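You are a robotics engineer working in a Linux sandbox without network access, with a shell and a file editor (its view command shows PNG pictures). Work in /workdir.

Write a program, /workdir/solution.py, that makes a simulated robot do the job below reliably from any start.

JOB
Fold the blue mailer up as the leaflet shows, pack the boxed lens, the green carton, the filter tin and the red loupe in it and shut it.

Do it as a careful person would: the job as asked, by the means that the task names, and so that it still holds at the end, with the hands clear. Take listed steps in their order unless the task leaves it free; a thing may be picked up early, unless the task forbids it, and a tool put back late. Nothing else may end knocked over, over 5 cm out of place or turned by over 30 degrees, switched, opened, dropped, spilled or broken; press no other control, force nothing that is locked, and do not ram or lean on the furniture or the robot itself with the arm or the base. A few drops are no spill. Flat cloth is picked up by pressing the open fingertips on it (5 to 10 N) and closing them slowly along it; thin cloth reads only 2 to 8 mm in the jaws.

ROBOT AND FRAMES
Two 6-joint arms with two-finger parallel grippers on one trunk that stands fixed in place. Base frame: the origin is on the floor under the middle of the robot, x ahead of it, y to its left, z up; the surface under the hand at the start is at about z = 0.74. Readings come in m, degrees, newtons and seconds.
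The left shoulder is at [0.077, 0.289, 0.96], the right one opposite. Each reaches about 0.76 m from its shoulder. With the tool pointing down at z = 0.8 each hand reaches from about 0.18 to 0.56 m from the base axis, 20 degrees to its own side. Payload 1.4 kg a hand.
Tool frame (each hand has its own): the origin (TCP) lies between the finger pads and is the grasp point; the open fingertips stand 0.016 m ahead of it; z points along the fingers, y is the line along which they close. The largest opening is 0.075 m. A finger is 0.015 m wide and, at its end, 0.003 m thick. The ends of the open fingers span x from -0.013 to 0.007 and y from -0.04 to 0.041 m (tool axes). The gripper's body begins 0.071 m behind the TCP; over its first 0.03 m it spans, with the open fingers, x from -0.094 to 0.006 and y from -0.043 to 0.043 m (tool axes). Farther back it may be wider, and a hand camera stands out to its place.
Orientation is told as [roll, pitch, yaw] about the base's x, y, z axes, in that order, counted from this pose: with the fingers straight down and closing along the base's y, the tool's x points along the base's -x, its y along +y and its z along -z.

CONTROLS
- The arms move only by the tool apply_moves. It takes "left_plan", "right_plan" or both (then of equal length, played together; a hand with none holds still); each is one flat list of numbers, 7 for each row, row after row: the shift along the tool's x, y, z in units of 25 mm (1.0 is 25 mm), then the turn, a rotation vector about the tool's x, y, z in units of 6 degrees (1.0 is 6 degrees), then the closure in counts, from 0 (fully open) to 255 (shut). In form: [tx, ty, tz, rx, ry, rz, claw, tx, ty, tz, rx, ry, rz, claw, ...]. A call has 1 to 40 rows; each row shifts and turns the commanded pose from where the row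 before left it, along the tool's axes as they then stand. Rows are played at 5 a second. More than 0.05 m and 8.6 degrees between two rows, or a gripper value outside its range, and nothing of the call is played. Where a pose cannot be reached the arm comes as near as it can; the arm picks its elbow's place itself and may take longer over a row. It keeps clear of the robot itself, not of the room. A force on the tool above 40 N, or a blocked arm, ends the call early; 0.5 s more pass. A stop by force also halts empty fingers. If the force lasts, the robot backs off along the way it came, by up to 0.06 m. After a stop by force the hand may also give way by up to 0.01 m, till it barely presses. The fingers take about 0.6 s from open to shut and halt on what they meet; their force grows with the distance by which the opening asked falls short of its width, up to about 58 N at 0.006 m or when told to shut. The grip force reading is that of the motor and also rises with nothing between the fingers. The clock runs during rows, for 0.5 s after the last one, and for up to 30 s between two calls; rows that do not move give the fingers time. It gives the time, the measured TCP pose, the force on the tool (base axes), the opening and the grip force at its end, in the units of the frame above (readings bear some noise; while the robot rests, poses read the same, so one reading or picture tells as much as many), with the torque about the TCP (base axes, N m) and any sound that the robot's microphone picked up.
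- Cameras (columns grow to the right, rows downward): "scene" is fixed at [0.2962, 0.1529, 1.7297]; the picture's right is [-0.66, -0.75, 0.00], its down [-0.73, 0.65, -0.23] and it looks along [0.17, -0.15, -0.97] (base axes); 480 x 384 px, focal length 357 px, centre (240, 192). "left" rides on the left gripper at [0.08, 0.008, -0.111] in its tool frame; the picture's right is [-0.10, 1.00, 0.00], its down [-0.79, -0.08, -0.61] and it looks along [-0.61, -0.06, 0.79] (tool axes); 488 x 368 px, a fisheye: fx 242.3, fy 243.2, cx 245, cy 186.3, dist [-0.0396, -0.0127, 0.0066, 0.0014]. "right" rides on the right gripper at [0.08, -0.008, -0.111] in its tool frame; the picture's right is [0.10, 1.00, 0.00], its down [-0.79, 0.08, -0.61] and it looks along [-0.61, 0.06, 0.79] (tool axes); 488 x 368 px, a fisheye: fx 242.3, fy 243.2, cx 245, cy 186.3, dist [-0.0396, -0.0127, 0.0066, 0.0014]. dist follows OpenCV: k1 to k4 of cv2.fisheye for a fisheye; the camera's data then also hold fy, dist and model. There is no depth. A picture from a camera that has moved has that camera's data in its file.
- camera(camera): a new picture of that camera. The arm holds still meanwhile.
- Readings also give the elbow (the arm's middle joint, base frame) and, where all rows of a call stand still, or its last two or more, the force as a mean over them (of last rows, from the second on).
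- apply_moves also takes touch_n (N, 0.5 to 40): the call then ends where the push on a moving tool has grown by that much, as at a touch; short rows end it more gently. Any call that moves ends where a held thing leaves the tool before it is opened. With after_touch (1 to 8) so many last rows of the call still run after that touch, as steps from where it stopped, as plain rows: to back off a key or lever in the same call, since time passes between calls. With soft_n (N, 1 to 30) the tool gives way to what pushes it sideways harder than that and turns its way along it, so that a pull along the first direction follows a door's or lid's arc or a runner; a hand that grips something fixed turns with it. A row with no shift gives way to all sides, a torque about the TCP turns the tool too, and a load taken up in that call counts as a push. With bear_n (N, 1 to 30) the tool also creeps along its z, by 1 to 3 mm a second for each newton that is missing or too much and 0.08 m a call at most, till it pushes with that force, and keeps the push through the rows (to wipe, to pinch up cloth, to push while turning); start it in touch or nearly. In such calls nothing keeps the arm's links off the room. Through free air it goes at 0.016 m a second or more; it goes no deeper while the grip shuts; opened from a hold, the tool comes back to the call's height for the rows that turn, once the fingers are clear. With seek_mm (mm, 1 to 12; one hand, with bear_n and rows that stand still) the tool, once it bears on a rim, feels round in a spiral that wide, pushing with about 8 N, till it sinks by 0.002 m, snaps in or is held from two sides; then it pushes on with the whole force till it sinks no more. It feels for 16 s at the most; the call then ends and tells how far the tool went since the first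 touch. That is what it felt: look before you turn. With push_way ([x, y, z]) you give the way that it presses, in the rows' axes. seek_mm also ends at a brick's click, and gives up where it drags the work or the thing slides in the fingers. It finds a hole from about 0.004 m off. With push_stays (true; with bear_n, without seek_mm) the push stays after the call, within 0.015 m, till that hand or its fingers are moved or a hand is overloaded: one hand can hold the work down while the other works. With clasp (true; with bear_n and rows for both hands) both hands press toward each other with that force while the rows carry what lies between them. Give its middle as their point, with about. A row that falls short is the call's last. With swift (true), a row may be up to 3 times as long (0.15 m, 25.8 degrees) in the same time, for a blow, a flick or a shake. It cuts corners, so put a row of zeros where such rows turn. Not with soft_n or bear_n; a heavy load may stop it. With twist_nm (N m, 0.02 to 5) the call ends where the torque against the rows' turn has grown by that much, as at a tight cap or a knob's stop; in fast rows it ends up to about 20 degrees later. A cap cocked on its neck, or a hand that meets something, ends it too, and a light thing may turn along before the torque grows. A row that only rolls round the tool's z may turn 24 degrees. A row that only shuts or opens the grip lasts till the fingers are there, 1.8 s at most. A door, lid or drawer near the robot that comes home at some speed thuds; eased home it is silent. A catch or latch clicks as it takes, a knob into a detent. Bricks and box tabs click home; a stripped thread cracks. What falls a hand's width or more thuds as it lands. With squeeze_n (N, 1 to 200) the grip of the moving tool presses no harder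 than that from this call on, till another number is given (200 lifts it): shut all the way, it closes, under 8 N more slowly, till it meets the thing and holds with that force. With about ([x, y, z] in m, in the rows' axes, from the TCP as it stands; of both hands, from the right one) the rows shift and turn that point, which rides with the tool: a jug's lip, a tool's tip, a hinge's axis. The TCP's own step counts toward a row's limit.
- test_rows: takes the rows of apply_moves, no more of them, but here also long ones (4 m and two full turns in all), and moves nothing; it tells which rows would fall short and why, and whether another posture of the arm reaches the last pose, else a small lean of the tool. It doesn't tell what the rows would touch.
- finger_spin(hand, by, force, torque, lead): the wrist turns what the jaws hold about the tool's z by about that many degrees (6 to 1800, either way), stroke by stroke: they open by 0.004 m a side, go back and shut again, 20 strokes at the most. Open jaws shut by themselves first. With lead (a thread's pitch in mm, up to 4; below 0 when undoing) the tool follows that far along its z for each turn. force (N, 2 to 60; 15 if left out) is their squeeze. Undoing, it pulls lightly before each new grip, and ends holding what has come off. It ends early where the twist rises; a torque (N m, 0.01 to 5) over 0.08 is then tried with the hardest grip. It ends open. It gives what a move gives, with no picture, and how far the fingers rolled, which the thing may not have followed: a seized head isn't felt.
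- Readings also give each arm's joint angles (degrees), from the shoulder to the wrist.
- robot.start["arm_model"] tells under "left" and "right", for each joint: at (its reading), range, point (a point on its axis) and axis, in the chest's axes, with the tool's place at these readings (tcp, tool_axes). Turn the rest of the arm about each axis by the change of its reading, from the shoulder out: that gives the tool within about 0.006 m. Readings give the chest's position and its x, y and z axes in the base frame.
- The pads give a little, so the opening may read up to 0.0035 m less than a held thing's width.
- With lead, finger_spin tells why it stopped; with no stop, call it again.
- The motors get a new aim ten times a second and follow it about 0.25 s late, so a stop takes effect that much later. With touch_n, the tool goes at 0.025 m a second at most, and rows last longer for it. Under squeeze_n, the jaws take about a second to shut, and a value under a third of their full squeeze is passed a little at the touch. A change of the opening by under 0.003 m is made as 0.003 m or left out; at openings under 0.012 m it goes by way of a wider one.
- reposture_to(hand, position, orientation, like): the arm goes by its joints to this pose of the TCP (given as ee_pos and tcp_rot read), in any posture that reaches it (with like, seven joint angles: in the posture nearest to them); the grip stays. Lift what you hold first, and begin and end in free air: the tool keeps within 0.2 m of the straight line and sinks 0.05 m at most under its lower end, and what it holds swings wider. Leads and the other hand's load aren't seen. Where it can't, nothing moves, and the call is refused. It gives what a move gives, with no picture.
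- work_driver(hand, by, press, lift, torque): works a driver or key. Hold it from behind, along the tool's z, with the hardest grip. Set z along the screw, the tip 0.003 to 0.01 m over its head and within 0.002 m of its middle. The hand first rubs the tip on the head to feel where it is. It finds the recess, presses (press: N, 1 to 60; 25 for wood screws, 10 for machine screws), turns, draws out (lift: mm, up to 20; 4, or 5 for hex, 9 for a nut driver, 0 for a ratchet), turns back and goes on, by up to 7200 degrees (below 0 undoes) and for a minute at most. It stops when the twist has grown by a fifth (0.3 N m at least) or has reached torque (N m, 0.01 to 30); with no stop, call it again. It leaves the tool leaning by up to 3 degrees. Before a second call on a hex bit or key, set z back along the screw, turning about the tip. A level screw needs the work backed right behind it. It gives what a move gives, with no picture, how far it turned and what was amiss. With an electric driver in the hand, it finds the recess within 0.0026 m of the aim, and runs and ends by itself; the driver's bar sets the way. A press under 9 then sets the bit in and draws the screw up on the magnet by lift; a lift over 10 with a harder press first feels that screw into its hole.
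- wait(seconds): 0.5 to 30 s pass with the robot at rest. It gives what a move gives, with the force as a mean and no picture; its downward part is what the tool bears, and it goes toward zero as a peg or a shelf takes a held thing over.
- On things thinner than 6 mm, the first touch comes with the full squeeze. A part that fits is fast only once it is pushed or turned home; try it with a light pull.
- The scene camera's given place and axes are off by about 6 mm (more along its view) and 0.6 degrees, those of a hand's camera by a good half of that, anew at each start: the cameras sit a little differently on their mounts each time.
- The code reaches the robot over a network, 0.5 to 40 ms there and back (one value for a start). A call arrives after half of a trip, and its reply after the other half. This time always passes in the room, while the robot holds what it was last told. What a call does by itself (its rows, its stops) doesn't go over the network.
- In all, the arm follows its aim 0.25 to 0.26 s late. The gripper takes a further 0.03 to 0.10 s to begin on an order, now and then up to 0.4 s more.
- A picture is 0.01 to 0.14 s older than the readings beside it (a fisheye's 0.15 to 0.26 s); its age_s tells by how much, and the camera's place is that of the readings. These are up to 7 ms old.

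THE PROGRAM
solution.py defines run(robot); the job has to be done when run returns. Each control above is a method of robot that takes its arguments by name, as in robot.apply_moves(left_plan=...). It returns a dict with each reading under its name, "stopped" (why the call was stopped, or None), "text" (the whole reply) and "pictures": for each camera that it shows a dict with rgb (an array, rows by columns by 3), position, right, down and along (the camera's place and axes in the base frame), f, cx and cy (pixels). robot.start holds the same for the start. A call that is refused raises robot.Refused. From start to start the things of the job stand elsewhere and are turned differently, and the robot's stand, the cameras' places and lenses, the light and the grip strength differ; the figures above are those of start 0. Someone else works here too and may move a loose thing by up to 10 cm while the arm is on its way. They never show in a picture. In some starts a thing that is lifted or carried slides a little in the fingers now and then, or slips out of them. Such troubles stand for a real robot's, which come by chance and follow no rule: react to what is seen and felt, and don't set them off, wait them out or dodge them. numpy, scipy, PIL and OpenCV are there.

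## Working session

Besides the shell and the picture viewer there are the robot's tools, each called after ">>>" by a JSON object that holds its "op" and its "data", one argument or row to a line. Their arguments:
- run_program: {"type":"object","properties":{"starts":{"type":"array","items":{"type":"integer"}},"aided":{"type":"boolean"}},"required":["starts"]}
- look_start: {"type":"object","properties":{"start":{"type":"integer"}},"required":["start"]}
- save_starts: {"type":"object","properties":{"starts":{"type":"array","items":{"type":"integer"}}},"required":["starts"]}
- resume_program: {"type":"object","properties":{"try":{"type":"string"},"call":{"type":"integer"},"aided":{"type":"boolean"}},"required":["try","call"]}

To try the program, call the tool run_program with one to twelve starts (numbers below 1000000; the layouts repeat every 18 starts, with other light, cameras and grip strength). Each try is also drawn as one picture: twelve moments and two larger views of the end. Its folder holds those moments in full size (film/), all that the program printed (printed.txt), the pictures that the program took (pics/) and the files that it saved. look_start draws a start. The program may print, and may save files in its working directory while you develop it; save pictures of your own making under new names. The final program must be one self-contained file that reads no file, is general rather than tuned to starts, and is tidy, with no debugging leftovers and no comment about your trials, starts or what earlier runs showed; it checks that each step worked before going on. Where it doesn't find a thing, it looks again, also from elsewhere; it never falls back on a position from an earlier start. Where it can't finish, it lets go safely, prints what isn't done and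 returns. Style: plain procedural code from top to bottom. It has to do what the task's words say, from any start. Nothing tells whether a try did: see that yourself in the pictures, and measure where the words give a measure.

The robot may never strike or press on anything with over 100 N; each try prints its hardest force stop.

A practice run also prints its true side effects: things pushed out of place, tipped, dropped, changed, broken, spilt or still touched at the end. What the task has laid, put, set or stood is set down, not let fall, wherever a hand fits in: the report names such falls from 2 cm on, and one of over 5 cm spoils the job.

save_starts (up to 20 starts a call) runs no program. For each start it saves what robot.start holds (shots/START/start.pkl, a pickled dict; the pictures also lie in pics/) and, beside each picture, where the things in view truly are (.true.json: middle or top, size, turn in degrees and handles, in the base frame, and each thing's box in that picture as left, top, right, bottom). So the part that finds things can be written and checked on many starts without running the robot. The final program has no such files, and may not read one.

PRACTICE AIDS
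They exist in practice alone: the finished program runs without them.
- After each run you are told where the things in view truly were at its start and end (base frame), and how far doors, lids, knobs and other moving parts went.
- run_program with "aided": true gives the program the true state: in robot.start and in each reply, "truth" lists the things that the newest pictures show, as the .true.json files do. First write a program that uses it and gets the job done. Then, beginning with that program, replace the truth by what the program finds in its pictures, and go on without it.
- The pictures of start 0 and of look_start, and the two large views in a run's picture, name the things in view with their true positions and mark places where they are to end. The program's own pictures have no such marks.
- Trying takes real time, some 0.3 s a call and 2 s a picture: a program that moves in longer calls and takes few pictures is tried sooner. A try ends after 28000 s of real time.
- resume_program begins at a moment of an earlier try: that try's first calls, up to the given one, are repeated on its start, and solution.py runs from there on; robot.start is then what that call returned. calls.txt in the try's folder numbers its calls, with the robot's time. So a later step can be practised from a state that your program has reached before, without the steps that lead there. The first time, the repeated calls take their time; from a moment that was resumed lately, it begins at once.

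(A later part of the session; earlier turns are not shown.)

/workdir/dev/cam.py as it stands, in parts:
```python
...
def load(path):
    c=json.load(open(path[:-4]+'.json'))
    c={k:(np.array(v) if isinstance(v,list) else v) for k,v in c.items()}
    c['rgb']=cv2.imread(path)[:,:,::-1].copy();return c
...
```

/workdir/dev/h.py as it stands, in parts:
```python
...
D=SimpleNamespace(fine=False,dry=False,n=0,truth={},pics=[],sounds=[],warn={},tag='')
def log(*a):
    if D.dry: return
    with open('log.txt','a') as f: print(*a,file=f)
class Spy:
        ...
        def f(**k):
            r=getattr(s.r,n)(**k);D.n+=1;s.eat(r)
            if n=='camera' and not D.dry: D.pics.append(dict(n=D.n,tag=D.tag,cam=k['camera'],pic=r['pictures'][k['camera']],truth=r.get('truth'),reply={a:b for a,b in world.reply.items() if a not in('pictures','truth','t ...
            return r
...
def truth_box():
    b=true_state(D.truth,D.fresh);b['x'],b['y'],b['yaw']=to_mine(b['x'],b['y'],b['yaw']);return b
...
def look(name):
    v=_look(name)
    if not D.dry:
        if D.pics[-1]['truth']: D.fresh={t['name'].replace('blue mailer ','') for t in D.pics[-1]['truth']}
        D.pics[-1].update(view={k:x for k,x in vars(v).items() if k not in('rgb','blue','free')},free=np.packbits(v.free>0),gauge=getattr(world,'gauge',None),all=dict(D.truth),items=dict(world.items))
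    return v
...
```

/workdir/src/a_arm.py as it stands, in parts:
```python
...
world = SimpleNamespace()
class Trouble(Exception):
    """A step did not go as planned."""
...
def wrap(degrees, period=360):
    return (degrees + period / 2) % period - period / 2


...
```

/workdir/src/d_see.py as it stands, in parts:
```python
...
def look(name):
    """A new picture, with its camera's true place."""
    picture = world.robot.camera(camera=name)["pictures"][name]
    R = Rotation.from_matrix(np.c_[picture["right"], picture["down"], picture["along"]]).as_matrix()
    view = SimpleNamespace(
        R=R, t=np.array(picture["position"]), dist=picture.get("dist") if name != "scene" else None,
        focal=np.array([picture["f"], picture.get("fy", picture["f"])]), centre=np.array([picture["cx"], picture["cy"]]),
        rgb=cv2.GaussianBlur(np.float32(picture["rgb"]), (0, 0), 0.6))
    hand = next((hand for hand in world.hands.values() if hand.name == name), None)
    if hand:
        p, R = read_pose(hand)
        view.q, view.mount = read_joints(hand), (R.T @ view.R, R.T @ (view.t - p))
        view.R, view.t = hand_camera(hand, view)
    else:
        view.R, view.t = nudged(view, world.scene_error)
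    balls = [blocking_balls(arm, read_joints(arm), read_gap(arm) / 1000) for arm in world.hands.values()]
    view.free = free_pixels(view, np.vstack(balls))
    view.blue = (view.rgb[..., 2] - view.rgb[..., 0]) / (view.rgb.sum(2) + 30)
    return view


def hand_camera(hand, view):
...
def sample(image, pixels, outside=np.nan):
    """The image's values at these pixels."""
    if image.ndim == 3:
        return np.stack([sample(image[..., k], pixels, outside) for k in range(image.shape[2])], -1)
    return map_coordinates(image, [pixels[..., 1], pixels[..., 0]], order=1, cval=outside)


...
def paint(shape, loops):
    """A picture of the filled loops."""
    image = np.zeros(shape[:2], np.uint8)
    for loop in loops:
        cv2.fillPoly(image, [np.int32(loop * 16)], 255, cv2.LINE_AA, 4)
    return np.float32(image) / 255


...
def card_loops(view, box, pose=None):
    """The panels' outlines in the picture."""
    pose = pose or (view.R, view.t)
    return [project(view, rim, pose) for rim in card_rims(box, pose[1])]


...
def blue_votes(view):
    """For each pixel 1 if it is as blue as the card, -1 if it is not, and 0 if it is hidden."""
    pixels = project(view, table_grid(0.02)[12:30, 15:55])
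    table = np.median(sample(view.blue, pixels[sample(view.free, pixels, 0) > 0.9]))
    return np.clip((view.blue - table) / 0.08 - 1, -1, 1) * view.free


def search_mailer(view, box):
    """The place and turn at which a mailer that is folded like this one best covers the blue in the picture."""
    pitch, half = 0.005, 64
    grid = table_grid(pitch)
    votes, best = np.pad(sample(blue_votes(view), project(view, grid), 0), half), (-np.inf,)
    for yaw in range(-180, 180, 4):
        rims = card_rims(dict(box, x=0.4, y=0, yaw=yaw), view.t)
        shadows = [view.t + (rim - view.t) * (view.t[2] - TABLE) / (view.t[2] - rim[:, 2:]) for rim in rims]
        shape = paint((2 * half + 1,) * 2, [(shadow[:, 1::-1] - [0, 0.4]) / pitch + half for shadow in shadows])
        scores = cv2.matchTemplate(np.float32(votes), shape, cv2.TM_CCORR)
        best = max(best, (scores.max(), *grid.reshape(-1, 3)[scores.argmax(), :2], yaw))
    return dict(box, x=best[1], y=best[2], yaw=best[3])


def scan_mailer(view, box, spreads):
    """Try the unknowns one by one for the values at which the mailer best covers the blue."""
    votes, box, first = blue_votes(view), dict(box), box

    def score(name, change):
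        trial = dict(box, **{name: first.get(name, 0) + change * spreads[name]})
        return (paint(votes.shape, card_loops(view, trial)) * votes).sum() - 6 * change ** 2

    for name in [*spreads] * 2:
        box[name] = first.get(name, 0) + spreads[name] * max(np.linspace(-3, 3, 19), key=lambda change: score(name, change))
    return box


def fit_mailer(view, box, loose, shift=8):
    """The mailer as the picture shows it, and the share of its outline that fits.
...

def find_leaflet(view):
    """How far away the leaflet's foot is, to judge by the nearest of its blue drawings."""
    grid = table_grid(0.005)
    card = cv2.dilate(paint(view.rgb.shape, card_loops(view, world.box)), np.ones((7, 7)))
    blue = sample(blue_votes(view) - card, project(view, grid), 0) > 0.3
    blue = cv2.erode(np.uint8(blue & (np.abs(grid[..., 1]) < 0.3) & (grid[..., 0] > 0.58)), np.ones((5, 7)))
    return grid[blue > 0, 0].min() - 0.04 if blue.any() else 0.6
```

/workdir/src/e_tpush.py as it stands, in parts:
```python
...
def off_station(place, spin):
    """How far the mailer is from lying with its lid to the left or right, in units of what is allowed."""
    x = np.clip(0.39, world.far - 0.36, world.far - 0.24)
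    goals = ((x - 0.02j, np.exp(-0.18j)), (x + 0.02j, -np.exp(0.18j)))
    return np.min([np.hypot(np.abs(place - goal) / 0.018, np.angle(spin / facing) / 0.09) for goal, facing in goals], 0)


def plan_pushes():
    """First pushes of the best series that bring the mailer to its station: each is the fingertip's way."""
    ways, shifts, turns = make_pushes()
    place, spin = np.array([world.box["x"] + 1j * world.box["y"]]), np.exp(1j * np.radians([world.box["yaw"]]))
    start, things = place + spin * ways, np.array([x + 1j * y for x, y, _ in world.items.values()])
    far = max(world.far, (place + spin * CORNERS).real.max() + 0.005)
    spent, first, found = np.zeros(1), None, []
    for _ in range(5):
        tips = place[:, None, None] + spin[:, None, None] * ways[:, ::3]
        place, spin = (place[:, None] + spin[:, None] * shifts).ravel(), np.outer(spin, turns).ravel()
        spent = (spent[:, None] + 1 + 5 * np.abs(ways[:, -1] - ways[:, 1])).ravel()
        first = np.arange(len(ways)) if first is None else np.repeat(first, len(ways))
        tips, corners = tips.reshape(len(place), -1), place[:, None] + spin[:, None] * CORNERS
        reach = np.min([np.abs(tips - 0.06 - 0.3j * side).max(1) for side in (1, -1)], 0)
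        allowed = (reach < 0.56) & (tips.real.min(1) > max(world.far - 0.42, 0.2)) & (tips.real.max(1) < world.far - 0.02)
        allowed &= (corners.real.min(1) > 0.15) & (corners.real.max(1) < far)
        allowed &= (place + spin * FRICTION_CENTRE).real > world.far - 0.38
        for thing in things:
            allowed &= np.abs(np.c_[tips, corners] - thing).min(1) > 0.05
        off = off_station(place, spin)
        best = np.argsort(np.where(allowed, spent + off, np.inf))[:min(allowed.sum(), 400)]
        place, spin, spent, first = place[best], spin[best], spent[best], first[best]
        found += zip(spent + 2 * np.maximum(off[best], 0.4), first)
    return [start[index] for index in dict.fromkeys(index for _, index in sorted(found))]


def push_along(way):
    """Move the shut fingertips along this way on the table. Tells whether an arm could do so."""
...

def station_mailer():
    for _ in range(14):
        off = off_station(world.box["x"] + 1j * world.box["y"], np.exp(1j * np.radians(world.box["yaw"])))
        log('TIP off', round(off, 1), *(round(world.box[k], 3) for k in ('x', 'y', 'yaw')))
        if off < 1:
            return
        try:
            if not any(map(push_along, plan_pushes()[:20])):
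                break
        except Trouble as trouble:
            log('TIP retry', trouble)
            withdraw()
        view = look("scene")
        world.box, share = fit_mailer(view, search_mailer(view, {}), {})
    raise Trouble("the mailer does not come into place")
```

```bash
cd /workdir && cat src/e_start.py src/g_pack.py src/b_blank.py
```

```text
# ---------------------------------------------------------------- measuring the arms

def choose_rest(hand, view):
    """A waiting pose in which the arm leaves the scene camera a view of the work."""
    work = np.array([(x, y, TABLE) for x in np.linspace(0.2, 0.6, 5) for y in np.linspace(-0.27, 0.27, 7)])
    poses = []
    for out in range(15, 76, 15):
        frame = own_frame(hand, 0.06, 0.3 * hand.side, out * hand.side)
        pose = mark(hand, (0, 250, 170), (0, 10, 0), frame=frame)[:2]
        free = sample(free_pixels(view, blocking_balls(hand, true_solve(hand, *pose)[0], 0)), project(view, work), 0)
        poses.append((free.sum() - out / 15, pose))
    hand.rest = max(poses, key=lambda pose: pose[0])[1]


def survey_poses(hand, count):
    """Poses all over the work place from which the hand's camera sees the flat mailer, in a short order."""
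    chance, around, poses = np.random.default_rng(1), obstacles(hand), []
    middle = card_points(world.box).mean(0)
    for _ in range(3000):
        place = chance.uniform((-80, 290, 55), (220, 500, 150))
        tool = chance.uniform((-30, -15, -30), (110, 50, 50))
        pose = mark(hand, place, tool, OPEN, frame=own_frame(hand))
        toward = pose[1].T @ (middle - pose[0]) - [0.08, 0, -0.111]
        if len(poses) < count and toward @ [-0.61, 0, 0.79] > 0.65 * np.linalg.norm(toward):
            q, miss = true_solve(hand, *pose[:2])
            if miss < 1e-4 and joint_margin(hand.arm, q) > 8 and clearance(hand, q, OPEN / 1000, around) > 0.025:
                poses.append((q, pose))
    q, order = hand.q, []
    while poses:
        q, pose = poses.pop(np.argmin([np.linalg.norm((q - pose[0]) * SWEEP) for pose in poses]))
        order.append(pose)
    return order


def fit_camera(view, spread, reaches):
    """How far the camera is off, to judge by the flat mailer's outline."""
    return fit_outline(view, lambda x: (world.box, nudged(view, x)), np.repeat(spread, 3), reaches)


def survey(hand):
    """Pictures of the flat mailer from many poses, each with the camera's pose that it shows."""
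    views, lags = [], [FRICTION_BAND] * 6
    for pose in survey_poses(hand, 20):
        travel(hand, pose)
        glide(hand, pose)
        view = look(hand.name)
        lags.append((solve(hand.arm, *hand.sent, hand.q)[0] - view.q) * hand.trail)
        error, covariance, hits, share = fit_camera(view, (3.0, 10.0), (30, 30, 20, 12, 8, 5, 3, 3))
        log('view', hits, round(share, 2), error)
        if hits > 60 and share > 0.6:
            view.shown = nudged(view, error)
            view.weight = np.linalg.cholesky(np.linalg.inv(covariance + np.diag(np.repeat([0.15, 0.6], 3) ** 2))).T
            views.append(view)
    hand.friction = np.mean(lags, 0)
    rest(hand)
    return views


def calibrate(views):
    """Fit both arms and the mailer's place to the surveys."""
    origin = np.array([world.box["x"], world.box["y"], 0])

    def errors(x):
        turn, shift, rows = rot(Z, x[2]), np.r_[x[:2], 0], []
        for hand, terms in zip(world.hands.values(), x[3:].reshape(2, -1)):
            hand.true = bent_arm(hand.arm, terms)
            for view in views[hand.name]:
                R, t = hand_camera(hand, view)
                off = np.r_[np.degrees(rotvec(turn @ view.shown[0] @ R.T)), (turn @ (view.shown[1] - origin) + origin + shift - t) * 1000]
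                rows.append(view.weight @ off)
        return np.concatenate(rows)

    spread = np.r_[0.012, 0.012, 1, BEND_SPREAD, BEND_SPREAD]
    x = descend(errors, descend(errors, 0 * spread, spread, 2)[0], spread, 2, 2.5)[0]
    misfit = np.median(np.abs(errors(x)))
    log('TIP cal', round(misfit, 2), [len(v) for v in views.values()], x[:3], x[3:9].round(1), x[63:69].round(1))
    for name, change in zip(("x", "y", "yaw"), x):
        world.box[name] += change
    for hand in world.hands.values():
        hand.aim = true_pose(hand, hand.q)
    return misfit


def feel_level(hand):
    """Touch the flat card in a few places to learn at what height the fingertips meet the table."""
    spots = [R @ PANELS[name].rim.mean(0) + t for name, (R, t) in panel_poses(world.box).items() if "top" not in name]
    spots.sort(key=lambda spot: np.hypot(spot[0] - 0.39, spot[1] - 0.06 * hand.side))
    around, heights = obstacles(hand), []
    for spot, tool in zip(spots, itertools.cycle([(0, 15, 35), (40, 35, 0), (0, 15, 10)])):
        frame = own_frame(hand, *spot[:2])
        high, low = (mark(hand, (0, 0, z), tool, force=(0, 0, -load), frame=frame) for z, load in ((35, 0), (2, 5)))
        if len(heights) < 3 and min(ease(hand, [high], around), ease(hand, [low]) - 15) > 15:
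            travel(hand, high)
            glide(hand, (*low[:3], high[3]), low)
            heights.append(fingertip(hand, 0, frame)[2] - 3.5)
            glide(hand, high, step=12)
    hand.level += np.median(heights or [0]) / 1000
    log('TIP level', np.round(heights, 1), hand.friction.round(2))
    rest(hand)


def measure_robot():
    """Find the flat mailer, and use its known outline to measure the arms and the cameras."""
    view = look("scene")
    for hand in world.hands.values():
        choose_rest(hand, view)
        rest(hand)
    view = look("scene")
    world.box, share = fit_mailer(view, search_mailer(view, {}), {})
    world.far = find_leaflet(view)
    calibrate({hand.name: survey(hand) for hand in world.hands.values()})
    world.scene_error, _, hits, share = fit_camera(look("scene"), (0.6, 6.0), (8, 5, 3, 2))
    log('TIP scene', world.scene_error.round(1), hits, round(share, 2))
    for hand in world.hands.values():
        feel_level(hand)
# ---------------------------------------------------------------- packing and shutting

def grasp_mark(hand, frame, pitch, gap, back=0, up=0, roll=0):
    """The hand on a thing that stands at the frame's origin, or drawn back and up from there (mm)."""
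    return mark(hand, (0, -2 - back, 7 + up), (0, pitch, roll), gap, frame=frame)


def way_in(hand, frame, pitch, gap):
    back, up = polar(65, 90 - pitch)
    return [grasp_mark(hand, frame, pitch, gap, back, up + 25), grasp_mark(hand, frame, pitch, gap, 10, 25),
            grasp_mark(hand, frame, pitch, gap)]


def grasps(name, pitches, turns):
    """Ways to take a thing, the easiest first: (ease, hand, heading, pitch). At no turn it is taken by its ends."""
    x, y, yaw = world.items[name]
    headings = range(-160, 181, 20) if ITEMS[name].round else [yaw + 90 + turn for turn in turns]
    found = []
    for hand in world.hands.values():
        around = obstacles(hand, name)
        for heading, pitch in itertools.product(headings, pitches):
            room = ease(hand, way_in(hand, own_frame(hand, x, y, heading), pitch, OPEN), around)
            found.append((min(room, 50) + 30 * min(hand.side * y, 0) - pitch / 10, hand, heading, pitch))
    return sorted(found, key=lambda grasp: -grasp[0])


def pick(hand, name, heading, pitch):
    frame = own_frame(hand, *world.items[name][:2], heading)
    marks = way_in(hand, frame, pitch, OPEN)
    travel(hand, marks[0])
    snap(hand.name)
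    glide(hand, *marks[1:])
    glide(hand, *[grasp_mark(hand, frame, pitch, 0)] * 8, squeeze_n=8)
    note(hand, 'grip')
    hand.load = name
    glide(hand, grasp_mark(hand, frame, pitch, 0, 0, 10), grasp_mark(hand, frame, pitch, 0, 20, 100), step=10)
    note(hand, 'lifted')
    snap(hand.name)


def lower_into_mailer(hand, name):
    item, box = ITEMS[name], world.box
    origin = np.array([box["x"], box["y"], 0]) + rot(Z, box["yaw"]) @ [-item.place[0], item.place[1], 0] / 1000
    frame = own_frame(hand, *origin[:2], box["yaw"] + 90)
    way = ((50, 105, 0), (50, 45, 0), (30, 15, 0), (5, 7, 0)) if item.place[1] > 0 else ((10, 105, 8), (9, 33, 8), (6, 15, 3), (4, 5, 0))
    roll = -5 * np.sign(hand.side * item.place[0])       # away from the wall and the wing

    def marks(gap):
        return [grasp_mark(hand, frame, item.pitch + lean, gap, back, up, roll) for back, up, lean in (*way, (0, 3, 0))]

    travel(hand, marks(0)[0])
    glide(hand, *marks(0)[1:])
    note(hand, 'set')
    gap, hand.load = item.size[0] + 6, None
    glide(hand, *[marks(gap)[-1]] * 4, *marks(gap)[-2::-1], squeeze_n=200)
    note(hand, 'out')
    world.items[name] = (*origin[:2], box["yaw"])
    rest(hand)


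def park(name):
    """Stand a thing at the side of the table, turned so that it can be packed from there."""
    item, plans = ITEMS[name], []
    for room, hand, heading, pitch in grasps(name, (0, 15, 30, 45), (0, 90, 180, 270))[:3]:
        turn = 0 if item.round else wrap(heading - world.items[name][2] - 90, 180)
        around = obstacles(hand, name)
        for x, facing, flip in itertools.product((0.39, 0.45, 0.51, 0.57), range(-60, 61, 30), (1, -1)):
            put, take = (own_frame(hand, x, 0.4 * hand.side, facing + extra) for extra in (turn * flip, 0))
            rooms = [ease(hand, way_in(hand, frame, lean, OPEN), around) for frame, lean in ((put, pitch), (take, item.pitch))]
            plans.append((min(room, *rooms) + min(*rooms, 70) / 4, hand, heading, pitch, put, facing))
    _, hand, heading, pitch, put, facing = max(plans, key=lambda plan: plan[0])
    log('TIP','park', name, _, hand.name, heading, pitch, put[0], facing)
    pick(hand, name, heading, pitch)
    travel(hand, way_in(hand, put, pitch, 0)[0])
    glide(hand, *way_in(hand, put, pitch, 0)[1:])
    hand.load = None
    marks = way_in(hand, put, pitch, OPEN)
    glide(hand, *[marks[-1]] * 3, *marks[-2::-1], squeeze_n=200)
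    world.items[name] = (*put[0][:2], facing + 90)
    rest(hand)


def pack(name):
    if grasps(name, [ITEMS[name].pitch], (0, 180))[0][0] < 8:
        park(name)
        snap(); true_box()
    room, hand, heading, pitch = grasps(name, [ITEMS[name].pitch], (0, 180))[0]
    log('TIP',name, room, hand.name, heading, pitch)
    pick(hand, name, heading, pitch)
    lower_into_mailer(hand, name)


def astride(hand, lid, tuck, lean, gap, on_lid=4, on_tuck=1.5):
    """One fingertip on the lid and one on the tuck flap, to both sides of their crease."""
    (along, out), (down, front) = (np.array([polar(1, angle + 90), polar(1, angle)]) for angle in (lid, lid + tuck))
    back = np.linalg.solve(np.c_[along, down], 2 * (out - front) - polar(gap, lean))[0]
    v, z = 59 + (115 - back) * along + 2 * out
    return mark(hand, (0, v, z), (90, 35, -lean), gap, 1, (0, *(-on_lid * out - on_tuck * front)))


def shut_lid(hand):
    """Lead the lid down with one finger while the other keeps the tuck flap in, then press the lid home."""
    def tip(v, z, lean, gap, load=0):
        return mark(hand, (0, v, z), (90, 35, -lean), gap, 1, (0, 0, -load))

    travel(hand, tip(68, 215, 0, 48))
    glide(hand, tip(68, 178, 0, 48))
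    for a in [(0, 105, 0, 42, 0, 2), (15, 110, 3, 40, 3), (30, 114, 6, 38), (45, 117, 12, 38), (58, 120, 20, 38), (67, 120, 25, 38), (75, 118, 28, 38)]:
        glide(hand, astride(hand, *a)); note(hand, a[:2], 1)
    for a in [(-18, 80, 10, 55, 4), (-26, 70, -5, 70, 5), (-32, 60, -8, 70, 6), (-32, 60, -8, 70, 14), (-32, 60, -8, 70), (-32, 100, -8, 70)]:
        glide(hand, tip(*a)); note(hand, a, 1)
    rest(hand)
# ---------------------------------------------------------------- the mailer

def arc(x, y, radius, first, last, count):
    return [np.add((x, y), polar(radius, angle)) for angle in np.linspace(first, last, count)]


def rim_points(corners, step):
    """Points (m) round a flat outline (mm), about this many mm apart."""
    corners = np.c_[np.array(corners), np.zeros(len(corners))]
    return np.vstack([np.linspace(a, b, int(np.linalg.norm(b - a) / step) + 1, endpoint=False)
                      for a, b in zip(corners, np.roll(corners, -1, 0))]) / 1000


def make_panels():
    """Each panel of the flat blank: its parent, a point and the axis of its crease, its outline (mm).

    The origin is the middle of the base, y points to the lid and x to the right.
    """
    panels = {
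        "base": (None, (0, 0), X, [(-93, -59), (93, -59), (93, 59), (-93, 59)]),
        "front": ("base", (0, -59), -X, [(-90, -117), *arc(0, -117, 10.5, 180, 0, 7), (90, -117), (90, -59), (-90, -59)]),
        "back": ("base", (0, 59), X, [(-90, 59), (90, 59), (90, 117), (-90, 117)]),
        "lid": ("back", (0, 117), X, [(-83, 117), (83, 117), (83, 232), (-83, 232)]),
        "tuck": ("lid", (0, 232), X, [(-78, 232), (78, 232), *arc(58, 263, 20, 0, 90, 5), *arc(-58, 263, 20, 90, 180, 5)]),
    }
    for sign, side in ((1, "R"), (-1, "L")):
        for name, parent, x, outline in (
                ("fear", "front", 90, [(90, -116), (121, -113), (145, -99), (145, -62), (90, -61)]),
                ("bear", "back", 90, [(90, 61), (145, 62), (145, 99), (121, 113), (90, 116)]),
                ("outer", "base", 93, [(93, -59.5), (151.5, -59.5), (151.5, 59.5), (93, 59.5)]),
                ("top", "outer" + side, 151.5, [(151.5, -57), (158, -57), (158, 57), (151.5, 57)]),
                ("inner", "top" + side, 158, [(158, -56), (215, -54), (215, 54), (158, 56)]),
                ("wing", "lid", 82, [(82, 120), (95, 123), (110, 134), (122, 150), (131, 167), (131, 209), (82, 225)])):
            panels[name + side] = (parent, (sign * x, 0), -sign * Y, [(sign * a, b) for a, b in outline][::sign])
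    return {name: SimpleNamespace(parent=parent, pivot=np.array([*pivot, 0]) / 1000, axis=axis, rim=rim_points(outline, 5))
            for name, (parent, pivot, axis, outline) in panels.items()}


PANELS = make_panels()


def panel_poses(box):
    """Axes and origin of each panel in the base frame, for a mailer at this place and with these fold angles."""
    poses = {}
    for name, panel in PANELS.items():
        if panel.parent is None:
            poses[name] = rot(Z, box["yaw"]), np.array([box["x"], box["y"], TABLE + 0.0015])
        else:
            (R, t), fold = poses[panel.parent], rot(panel.axis, box.get(name, 0))
            poses[name] = R @ fold, t + R @ (panel.pivot - fold @ panel.pivot)
    return poses


def card_points(box):
    """Points all over the card."""
    points = []
    for name, (R, t) in panel_poses(box).items():
        rim = PANELS[name].rim
        points += [(rim * share + rim.mean(0) * (1 - share)) @ R.T + t for share in (1, 0.75, 0.5, 0.25)]
    return np.vstack(points)


# ---------------------------------------------------------------- the things to pack

def disc(width, z, x=0, y=0):
    return np.c_[np.array(arc(x, y, width / 2, 0, 345, 24)), np.full(24, z)] / 1000


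def patch(length, width, z, x=0, y=0):
    return np.array([(x + a * length / 2, y + b * width / 2, z) for a, b in ((1, 1), (-1, 1), (-1, -1), (1, -1))]) / 1000


def make_item(size, place, pitch, sides, *top):
    """Size (mm), place in the mailer (mm to the left and to the back), the pitch of the hand that gets it there, and looks.

    The looks are the colour of the sides, then shapes on top with their colours, all as multiples of the table's colour.
    """
    round_ = size[0] == size[1]
    foot = disc(size[0], 0) if round_ else patch(*size[:2], 0)
    return SimpleNamespace(size=size, round=round_, outline=foot[:, :2], place=place, pitch=pitch,
                           layers=[(np.vstack([foot, top[0][0]]), sides), *top])


ITEMS = {
    "boxed lens": make_item((52, 36, 27), (28, 33), 43, (1.0, 0.95, 0.9), (patch(52, 36, 27), (1.65, 1.6, 1.5)),
                            (patch(52, 7, 27, 0, 14.5), (0.4, 1.0, 0.97)), (patch(24, 17, 27, 11, -2.5), (1.35, 1.3, 1.25)),
                            (disc(16, 27, -14, -2), (0.25, 0.25, 0.3)), (disc(10, 27, -14, -2), (0.85, 0.8, 1.35))),
    "green carton": make_item((56, 34, 22), (-29, -16), 27, (0.2, 0.68, 0.28), (patch(56, 34, 22), (0.43, 1.25, 0.6)),
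                              (patch(48, 6, 22, 0, 5), (1.05, 1.6, 1.1)), (patch(32, 6, 22, 0, -9), (0.8, 1.4, 0.9))),
    "filter tin": make_item((45, 45, 20), (35, -18), 27, (0.9, 0.9, 0.9), (disc(45, 20), (1.3, 1.3, 1.3)),
                            (disc(36, 20), (1.7, 0.88, 0.36))),
    "red loupe": make_item((38, 38, 28), (-33, 35), 43, (1.0, 0.27, 0.27), (disc(31, 28), (1.5, 0.32, 0.35)),
                           (disc(21, 28), (0.64, 0.66, 1.27))),
}
ITEMS = {name: ITEMS[name] for name in ("red loupe", "boxed lens", "filter tin", "green carton")}


def item_points(name):
    """Points on the rim and the top of a thing."""
    item, (x, y, yaw) = ITEMS[name], world.items[name]
    rim = np.vstack(np.linspace(item.outline, np.roll(item.outline, 1, 0), 2 if item.round else 8))
    layers = [np.c_[rim * share, np.full(len(rim), item.size[2] * height / 1000)] for share, height in ((1, 0.4), (1, 1), (0.4, 1))]
    return np.vstack(layers) @ rot(Z, yaw).T + [x, y, TABLE]
```

```bash
cd /workdir && for s in 098_start5 098_start0 098_start12; do echo $s; grep -a "== keep" runs/$s/log.txt | cut -c13-; done | head -70; cat s.sh l.sh; sed -n 1,30p src/a_arm.py
```

```text
098_start5
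cal call 148 X=414 Y=18 yaw=-122
clear call 182 
station call 234 
crack call 253 front=16
tuck call 292 
back call 323 
front call 351 
turn call 358 front=85 back=66 tilt=0
bearR call 383 back=68 Y=-4
fearR call 404 
screaseR call 434 front=85 lid=2 bearR=84
sideR call 445 
lockR call 478 front=88 lid=1 X=397 Y=-4
bearL call 504 
fearL call 526 
screaseL call 551 outerL=47
sideL call 565 
lockL call 599 topL=94 X=406 Y=4
wingL call 629 back=91
wingR call 658 back=91
loupe call 670 
lens call 682 
tin call 694 
carton call 706 
shut call 724 lid=48 wingR=-4 wingL=-4 yaw=-90
098_start0
cal call 149 X=553 Y=-23 yaw=79
clear call 183 
station call 217 
crack call 233 front=18
tuck call 272 
back call 306 
front call 345 
turn call 352 back=70 tilt=0
bearR call 376 back=72
fearR call 397 
screaseR call 425 front=88 back=68 Y=-7
sideR call 436 
098_start12
cal call 148 X=416 Y=-69 yaw=75
clear call 193 
station call 233 
crack call 249 front=15
tuck call 288 
back call 321 
front call 354 
turn call 361 back=70
bearR call 385 back=72
fearR call 405 
screaseR call 434 front=88 lid=1
sideR call 450 
lockR call 482 lid=1 Y=-5
bearL call 504 
fearL call 525 
screaseL call 551 
sideL call 567 
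#!/bin/bash
# s.sh RUN: one-line summaries
for d in /workdir/runs/$1*; do echo "# ${d##*/}"; grep -h TIP $d/log.txt | sed 's/TIP //; s/  */ /g; s/\[ /[/g' | grep -E "keep|FAIL|retry|click|ODD|resync" | cut -c1-${2:-230} | sed 's/== keep //; s/call //' | awk '/FAIL|ODD|retry/{printf "\n  %s\n",$0;next}{printf "%s|",$0}'; echo; done
#!/bin/bash
# l.sh RUN_startN FROM TO
grep -h TIP /workdir/runs/$1*/log.txt | sed 's/TIP //; s/  */ /g; s/\[ /[/g' | sed -n "/keep $2/,/keep ${3:-NONE}/p" | cut -c1-${4:-170}
import heapq
import itertools
import re
from contextlib import suppress
from functools import lru_cache
from types import SimpleNamespace

import cv2
import numpy as np
from scipy.ndimage import map_coordinates
from scipy.optimize import least_squares
from scipy.spatial import cKDTree
from scipy.spatial.distance import cdist
from scipy.spatial.transform import Rotation

TABLE = 0.74
X, Y, Z = np.eye(3)
DOWN = np.diag([-1.0, 1.0, -1.0])
SHOULDERS = np.array([[0.07, side * 0.295, z, 0.08] for side in (1, -1) for z in (0.9, 0.96)])
JOINTS = [0, 1, 3, 4, 5, 6]
world = SimpleNamespace()


class Trouble(Exception):
    """A step did not go as planned."""


# ---------------------------------------------------------------- geometry

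def rot(axis, degrees):
```

```bash
cd /workdir && cat dev/views.py; python3 - <<'E'
import pickle
for s in ['098_start5','098_start0','098_start9','098_start12']:
    P=pickle.load(open(f'runs/{s}/pics.pkl','rb'))
    print(s)
    last={}
    for p in P:
        if p['cam']=='scene': last[p['tag']]=p
    for t,p in last.items():
        T=p['all']
        import sys; sys.path.insert(0,'dev'); import model as m
        a={n:round(T[w]['now']) for n,w in m.TRUE.items() if w in T}
        old=globals().get('old',{}) if t!='cal' else {}
        print('  ',t,{k:v for k,v in a.items() if abs(v-old.get(k,0))>=3}); old=a
E
```

```text
exec(open('/workdir/dev/h.py').read())
def load_views(run,cam='scene'):
    out=[]
    for p in pickle.load(open(glob.glob(f'/workdir/runs/{run}/pics.pkl')[0],'rb')):
        if 'view' not in p or (cam and p['cam'] not in cam): continue
        v=SimpleNamespace(**p['view']);v.rgb=cv2.GaussianBlur(np.float32(p['pic']['rgb']),(0,0),.6);sh=v.rgb.shape[:2]
        v.free=np.float32(np.unpackbits(p['free'])[:sh[0]*sh[1]].reshape(sh));v.blue=(v.rgb[...,2]-v.rgb[...,0])/(v.rgb.sum(2)+30)
        v.tag,v.n,v.cam,v.prior,v.items,v.raw=p['tag'],p['n'],p['cam'],p['box'],p['items'],p['pic']['rgb'];v.truth=v.true_items=None;v.reply=p['reply']
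        if p['gauge'] and p['truth']:
            world.gauge=p['gauge'];D.truth=p['all'];D.fresh={t['name'].replace('blue mailer ','') for t in p['truth']};v.truth=truth_box();v.fresh=D.fresh
            v.true_items={n:to_mine(*D.truth[n]['centre'][:2],D.truth[n]['yaw']) for n in ITEMS if n in D.truth}
        out.append(v)
    return out
def crop(v,box,k=4,r=85):
    c=np.int32(project(v,np.array([v.truth['x'],v.truth['y'],.78])));o=overlay(v,box,k=k) if box else cv2.resize(v.raw,None,fx=k,fy=k,interpolation=cv2.INTER_CUBIC)
    o=np.pad(o,((r*k,r*k),(r*k,r*k),(0,0)));return o[c[1]*k:(c[1]+2*r)*k,c[0]*k:(c[0]+2*r)*k]
098_start5
   cal {}
   clear {}
   station {}
   crack {'front': 16}
   tuck {'tuck': 93}
   back {'back': 68, 'tuck': 86}
   front {'front': 85, 'fearR': -38, 'fearL': -38}
   turn {}
   bearR {'bearR': 84}
   fearR {'front': 91, 'fearR': 94}
   screaseR {'front': 85, 'outerR': 46, 'topR': 8}
   sideR {'back': 87, 'bearR': 90, 'outerR': 90, 'topR': 12}
   lockR {'front': 88, 'fearR': 90, 'topR': 94, 'innerR': 86}
   bearL {'bearL': 172}
   fearL {'front': 91, 'fearL': 93, 'bearL': 88}
   screaseL {'outerL': 47, 'topL': 11}
   sideL {'outerL': 90, 'topL': 16}
   lockL {'fearL': 90, 'topL': 94, 'innerL': 86}
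   wingL {'lid': 6, 'wingL': 28}
   wingR {'wingR': 27}
   loupe {'tuck': 74}
   lens {'tuck': 77}
   tin {'tuck': 74}
   carton {}
   shut {'lid': 48, 'wingR': -4, 'wingL': -4}
098_start0
   cal {}
   clear {}
   station {}
   crack {'front': 18}
   tuck {'tuck': 93}
   back {'back': 72, 'tuck': 86}
   front {'front': 88, 'fearR': -39, 'fearL': -39}
   turn {}
   bearR {'bearR': 172}
   fearR {'front': 91, 'fearR': 92, 'bearR': 91}
   screaseR {'front': 88, 'outerR': 46, 'topR': 10}
   sideR {'back': 90, 'outerR': 90, 'topR': 18}
098_start9
   cal {}
   clear {}
   station {}
   crack {'front': 17}
   tuck {'tuck': 93}
   back {'back': 71, 'tuck': 86}
   front {'front': 87, 'fearR': -38, 'fearL': -38}
   turn {}
   bearR {'bearR': 82}
   fearR {'front': 91, 'fearR': 93}
   screaseR {'front': 87, 'outerR': 46, 'topR': 10, 'innerR': 3}
   sideR {'back': 86, 'lid': 4, 'bearR': 90, 'outerR': 90, 'topR': 16}
   lockR {'lid': 1, 'topR': 94, 'innerR': 86}
   bearL {'bearL': 169}
   fearL {'fearL': 93, 'bearL': 86}
   screaseL {'outerL': 46, 'topL': 7}
   sideL {'bearL': 90, 'outerL': 90, 'topL': 10}
   lockL {'fearL': 90, 'topL': 94, 'innerL': 86}
   wingL {'lid': 6, 'wingL': 27}
   wingR {'tuck': 82, 'wingR': 31}
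   loupe {'tuck': 75}
   lens {}
   tin {}
   carton {}
   shut {'lid': 48, 'wingR': -4, 'wingL': -4}
098_start12
   cal {}
   clear {}
   station {}
   crack {'front': 15}
   tuck {'tuck': 93}
   back {'back': 72, 'tuck': 86}
   front {'front': 88, 'fearR': -38, 'fearL': -38}
   turn {}
   bearR {'bearR': 95}
   fearR {'front': 91, 'fearR': 92}
   screaseR {'front': 88, 'outerR': 47, 'topR': 9}
   sideR {'back': 87, 'outerR': 90, 'topR': 16}
   lockR {'tuck': 83, 'topR': 94, 'innerR': 86}
   bearL {'bearL': 169}
   fearL {'fearL': 94, 'bearL': 86}
   screaseL {'outerL': 47, 'topL': 9}
   sideL {'bearL': 90, 'outerL': 90, 'topL': 15}
```

```bash
cd /workdir && ./l.sh 098_start3 clear NONE 130 | grep -v lag | cut -c1-120
```

```text
== keep clear call 193 
off 12.0 0.402 0.031 -70.135
198 r pushed [223 66 47] F [-1 0 -1] g0 o0 X=435 Y=39 yaw=-55
off 9.7 0.436 0.033 -56.286
204 l pushed [164 -7 50] F [0 0 -1] g0 o2 X=417 Y=6 yaw=-46
off 7.3 0.417 0.001 -46.905
210 l pushed [168 157 51] F [-1 -1 0] g0 o1 X=414 Y=3
off 7.2 0.414 -0.002 -46.282
216 l pushed [169 154 50] F [0 0 0] g0 o1 Y=1
off 7.1 0.413 -0.004 -45.796
222 l pushed [141 199 50] F [1 1 0] g0 o1 X=412
off 7.0 0.412 -0.005 -45.509
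228 l pushed [142 197 50] F [0 0 -1] g0 o1 Y=-1 yaw=-44
off 6.9 0.411 -0.006 -45.283
234 l pushed [145 196 50] F [1 0 0] g0 o1 
off 6.9 0.411 -0.007 -45.255
240 l pushed [143 197 50] F [0 0 0] g0 o1 
off 6.9 0.411 -0.007 -45.25
246 l pushed [142 196 50] F [0 1 -1] g0 o1 
off 6.9 0.411 -0.007 -45.089
resync left 6 2
253 l pushed [143 195 48] F [0 0 -1] g0 o1 X=407 Y=-7
off 6.6 0.407 -0.012 -43.996
259 l pushed [194 -146 50] F [-1 -1 0] g0 o1 X=404 Y=-13 yaw=-42
off 6.4 0.404 -0.018 -43.099
265 l pushed [226 -71 47] F [0 -1 -2] g0 o1 X=375 Y=-50 yaw=-35
off 5.5 0.374 -0.055 -36.344
272 r pushed [-81 196 44] F [-2 1 0] g0 o1 X=395 Y=-30 yaw=-23
off 2.8 0.395 -0.035 -23.966
278 l pushed [271 -10 49] F [1 1 1] g0 o1 X=380 Y=-36 yaw=-8
FAIL Trouble the mailer does not come into place | station_mailer:101 < step:134 | l:[388. -142. 170.] F[2.1, -0.3, 1.1]
```

```bash
cd /workdir && python3 - <<'E'
import sys
sys.path.insert(0,'/workdir/dev');from ed import *
sub('src/e_tpush.py','''def plan_pushes():
    """First pushes of the best series that bring the mailer to its station: each is the fingertip's way."""''','''def plan_pushes():
    """First pushes of the best series that bring the mailer to its station: each is its number and the fingertip's way."""''')
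sub('src/e_tpush.py','return [start[index] for index in dict.fromkeys','return [(index, start[index]) for index in dict.fromkeys')
fun('src/e_tpush.py','station_mailer','''def station_mailer():
    """Push the flat mailer to where both arms can fold it. A push that did not help is not tried again."""
    tried, best = set(), np.inf
    for _ in range(20):
        off = off_station(world.box["x"] + 1j * world.box["y"], np.exp(1j * np.radians(world.box["yaw"])))
        log('TIP off', round(off, 1), *(round(world.box[k], 3) for k in ('x', 'y', 'yaw')))
        if off < 1:
            return
        if off < best - 0.5:
            tried, best = set(), off
        for number, way in [push for push in plan_pushes() if push[0] not in tried][:30]:
            tried.add(number)
            if push_along(way):
                break
        else:
            break
        observe(far=True)
    raise Trouble("the mailer does not come into place")
''')
fun('src/d_see.py','scan_mailer','''def cover(view, box):
    """How many blue pixels this mailer covers, less the others that it covers."""
    return (paint(view.votes.shape, card_loops(view, box)) * view.votes).sum()


def scan_mailer(view, box, spreads):
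    """Try the unknowns one by one for the values at which the mailer best covers the blue."""
    box, first = dict(box), box

    def score(name, change):
        return cover(view, dict(box, **{name: first.get(name, 0) + change * spreads[name]})) - 6 * change ** 2

    for name in [*spreads] * 2:
        box[name] = first.get(name, 0) + spreads[name] * max(np.linspace(-3, 3, 19), key=lambda change: score(name, change))
    return box
''')
sub('src/d_see.py','''    view.blue = (view.rgb[..., 2] - view.rgb[..., 0]) / (view.rgb.sum(2) + 30)
''','''    view.blue = (view.rgb[..., 2] - view.rgb[..., 0]) / (view.rgb.sum(2) + 30)
    if not hand:
        view.votes = blue_votes(view)
''')
sub('src/d_see.py','np.pad(sample(blue_votes(view), project','np.pad(sample(view.votes, project')
sub('src/d_see.py','sample(blue_votes(view) - card','sample(view.votes - card')
sub('src/d_see.py','def find_leaflet(view):','''def observe(far=False, **loose):
    """Take the mailer's place, and these fold angles, from a new picture. With far, it may lie anywhere on the table."""
    view = look("scene")
    fits = [] if far else [fit_mailer(view, world.box, loose)]
    if far or fits[0][1] < 0.6:
        fits.append(fit_mailer(view, search_mailer(view, world.box), loose))
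    box, share = max(fits, key=lambda fit: fit[1])
    seen(box, share, fits)
    if share < 0.25:
        raise Trouble("the mailer is not to be seen")
    world.box = box
    return view


def confirm(panel, unfolded, **loose):
    """Observe the mailer, and make sure that this panel does not still stand at its former angle."""
    view = observe(**loose)
    former = dict(world.box, **{panel: unfolded})
    log('TIP confirm', panel, round(cover(view, former) - cover(view, world.box)))
    if cover(view, former) > cover(view, world.box) + 15:
        world.box = former
        raise Trouble("the picture shows that the card is not folded")


def find_leaflet(view):''')
sub('dev/h.py',"if k not in('rgb','blue','free')","if k not in('rgb','blue','free','votes')")
sub('dev/views.py',"        v.tag,v.n,","        if p['cam']=='scene': v.votes=blue_votes(v)\n        v.tag,v.n,")
open('dev/h.py','a').write('''
def seen(box,share,fits):
    if D.dry or not D.pics[-1]['truth'] or not hasattr(world,'gauge'): return log('TIP seen %.2f'%share,*('%s=%.0f'%(k,v*(1000 if k in'xy' else 1)) for k,v in box.items() if k in('x','y','yaw','back','front')))
    b=truth_box();e={k:wrap(box.get(k,0)-v)*(1000 if k in'xy' else 1) for k,v in b.items()}
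    log('TIP seen %.2f n%d'%(share,len(fits)),*('%s%+.1f'%(k,e[k]) for k in('x','y','yaw')),*('%s%+.0f(%.0f)'%(k,v,b[k]) for k,v in e.items() if k not in('x','y','yaw') and abs(v)>(4 if k in('back','front') else 12)))
''')
E
sed -n 30,185p src/a_arm.py
```

```text
def rot(axis, degrees):
    x, y, z = axis
    c, s = np.cos(np.radians(degrees)), np.sin(np.radians(degrees))
    k = 1 - c
    return np.array([[c + x * x * k, x * y * k - z * s, x * z * k + y * s],
                     [y * x * k + z * s, c + y * y * k, y * z * k - x * s],
                     [z * x * k - y * s, z * y * k + x * s, c + z * z * k]])


def rotvec(R):
    return Rotation.from_matrix(R).as_rotvec()


def from_rotvec(v):
    return Rotation.from_rotvec(v).as_matrix()


def polar(radius, degrees):
    return radius * np.cos(np.radians(degrees)), radius * np.sin(np.radians(degrees))


def wrap(degrees, period=360):
    return (degrees + period / 2) % period - period / 2


def between(a, b, share):
    """The pose that lies this share of the way from pose a to pose b."""
    return a[0] + (b[0] - a[0]) * share, a[1] @ from_rotvec(rotvec(a[1].T @ b[1]) * share)


def steps(a, b, length, degrees):
    """How many steps of this length and turn lead from pose a to pose b."""
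    turn = np.degrees(np.linalg.norm(rotvec(a[1].T @ b[1])))
    return int(np.ceil(max(np.linalg.norm(b[0] - a[0]) / length, turn / degrees, 1)))


# ---------------------------------------------------------------- arm model

def read_arm(start, name):
    model, chest = start["arm_model"][name], np.array(start["chest position"])
    axes, limits = np.array(model["axis"])[JOINTS], np.array(model["range"])[JOINTS]
    limits[2, 0] = 24       # with a straighter elbow the arm reaches no farther
    return SimpleNamespace(
        at=np.array(model["at"])[JOINTS], range=limits,
        points=np.array(model["point"])[JOINTS] + chest, axes=axes / np.linalg.norm(axes, axis=1)[:, None],
        tcp=np.array(model["tcp"]) + chest, R=Rotation.from_matrix(np.array(model["tool_axes"]).T).as_matrix())


def chain(arm, q):
    """TCP position and axes, Jacobian and joint places at these joint angles."""
    R, t, points, axes = np.eye(3), np.zeros(3), [], []
    for point, axis, angle in zip(arm.points, arm.axes, q - arm.at):
        points.append(R @ point + t)
        axes.append(R @ axis)
        r = rot(axis, angle)
        t, R = t + R @ (point - r @ point), R @ r
    p, points, axes = R @ arm.tcp + t, np.array(points), np.array(axes)
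    return p, R @ arm.R, np.vstack([np.cross(axes, p - points).T, axes.T]), points


def solve(arm, p, R, q=None):
    """Joint angles for a TCP pose, and by how much they miss it."""
    if q is None:
        wrist, elbow = p - 0.19 * R[:, 2] - arm.points[0], arm.points[3] - arm.points[0]
        swing = np.degrees(np.arctan2(wrist[1], wrist[0]) - np.arctan2(elbow[1], elbow[0]))
        q = np.array([arm.at[0] + swing * arm.axes[0][2], 45, 90, 40, 90, 0])
        x = chain(arm, q)[1].T @ R[:, 0]
        q[5] = np.clip(np.degrees(np.arctan2(x[1], x[0])) * np.sign(arm.axes[5] @ arm.R[:, 2]), -117, 117)
    for _ in range(40):
        p0, R0, J, _ = chain(arm, q)
        error = np.r_[p - p0, 0.2 * rotvec(R @ R0.T)]
        if np.linalg.norm(error) < 2e-5:
            break
        J[3:] *= 0.2
        change = np.degrees(np.linalg.solve(J.T @ J + 1e-5 * np.eye(6), J.T @ error))
        q = np.clip(q + change * min(1, 25 / np.abs(change).max()), *arm.range.T)
    return q, np.linalg.norm(error)


def joint_margin(arm, q):
    return np.minimum(q - arm.range[:, 0], arm.range[:, 1] - q).min()


def weight_torques(arm, q):
    p, R, J, joints = chain(arm, q)
    centres = (joints[1:3].mean(0), joints[2:4].mean(0), joints[4], p - R @ [0.04, 0, 0.11])
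    torques = np.zeros(6)
    for centre, mass, n in zip(centres, (1.0, 0.9, 0.4, 0.75), (2, 3, 4, 6)):
        lever = centre - joints[:n]
        torques[:n] -= 9.81 * mass * (lever[:, 1] * J[3, :n] - lever[:, 0] * J[4, :n])
    return torques


# Spread of the terms of bent_arm: joint offsets, axis turns, link shifts, sag, camera mount, tool mount.
BEND_SPREAD = np.repeat([2, 0.5, 0.25, 3, 1, 0.1, 0.15, 0.5, 0.4, 3, 0.3, 1], [6, 3, 15, 3, 15, 1, 2, 3, 3, 3, 3, 3])


def bent_arm(arm, terms):
    """The arm as it truly is, given its deviations from the nominal model (degrees and mm)."""
    turns = from_rotvec(np.cumsum(np.radians(terms[6:24].reshape(6, 3)), 0))
    links = np.diff(np.vstack([arm.points, arm.tcp]), axis=0)
    shifts = np.vstack([terms[24:42].reshape(6, 3), arm.R @ terms[57:60]]) / 1000
    places = np.cumsum(np.vstack([arm.points[0], np.einsum("nij,nj->ni", turns, links)]) + shifts, 0)
    return SimpleNamespace(
        at=arm.at - terms[:6], range=arm.range, points=places[:6], axes=np.einsum("nij,nj->ni", turns, arm.axes),
        tcp=places[6], R=turns[5] @ arm.R @ from_rotvec(np.radians(terms[54:57])),
        sag=terms[42:48] + [0, 0.06, 0.06, 0.7, 0.7, 0.7],
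        mount_turn=from_rotvec(np.radians(terms[48:51])), mount_shift=terms[51:54] / 1000)


def true_pose(hand, q):
    return chain(hand.true, q + hand.true.sag * weight_torques(hand.arm, q))[:2]


def true_solve(hand, p, R, q=None):
    q, miss = solve(hand.true, p, R, q)
    return q - hand.true.sag * weight_torques(hand.arm, q), miss


def beads(a, b, radius, count):
    return [[*point, radius] for point in np.linspace(a, b, count)]


@lru_cache
def hand_balls(gap):
    """Balls (x, y, z, radius) that cover the gripper, in the tool frame."""
    balls = []
    for side in (-1, 1):
        y = side * (gap * 500 + np.array([2, 4, 6, 5, 9, 7, 12, 9]))
        balls += [[3, y[0], 10, 4], [-1, y[1], 0, 7], [-5, y[2], -15, 10], [-20, y[3], -17, 8]]
        balls += beads([-6, y[4], -33], [-40, y[5], -35], 11, 3) + beads([-7, y[6], -52], [-68, y[7], -54], 13, 4)
    for y in (-31, 0, 31):
        balls += beads([-7, y, -78], [-81, y, -78], 15, 4)
    balls += beads([-44, 0, -110], [-44, 0, -165], 33, 3) + beads([0, 0, -135], [62, 0, -122], 11, 4)
    return np.array(balls + [[88, 0, -119, 22]]) / 1000


def arm_balls(hand, q, gap):
    """Balls that cover gripper, wrist and forearm, in the base frame."""
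    p, R, _, joints = chain(hand.true, q)
    balls = hand_balls(gap)
    wrist = p + R @ [-0.044, 0, -0.166]
    arm = beads(joints[2], joints[3], 0.042, 7) + beads(joints[3], wrist, 0.042, 3)
    arm += beads(joints[4], joints[4] + 0.9 * (joints[4] - wrist), 0.042, 2)
    return np.vstack([np.c_[balls[:, :3] @ R.T + p, balls[:, 3]], arm])


def ball_gap(a, b):
    return (cdist(a[:, :3], b[:, :3]) - a[:, None, 3] - b[None, :, 3]).min()


def trunk_gap(balls):
    outside = np.maximum(np.maximum([-0.2, -0.42, 0.5] - balls[:, :3], balls[:, :3] - [0.155, 0.42, 0.87]), 0)
    return min((np.linalg.norm(outside, axis=1) - balls[:, 3]).min(), ball_gap(balls, SHOULDERS))
```

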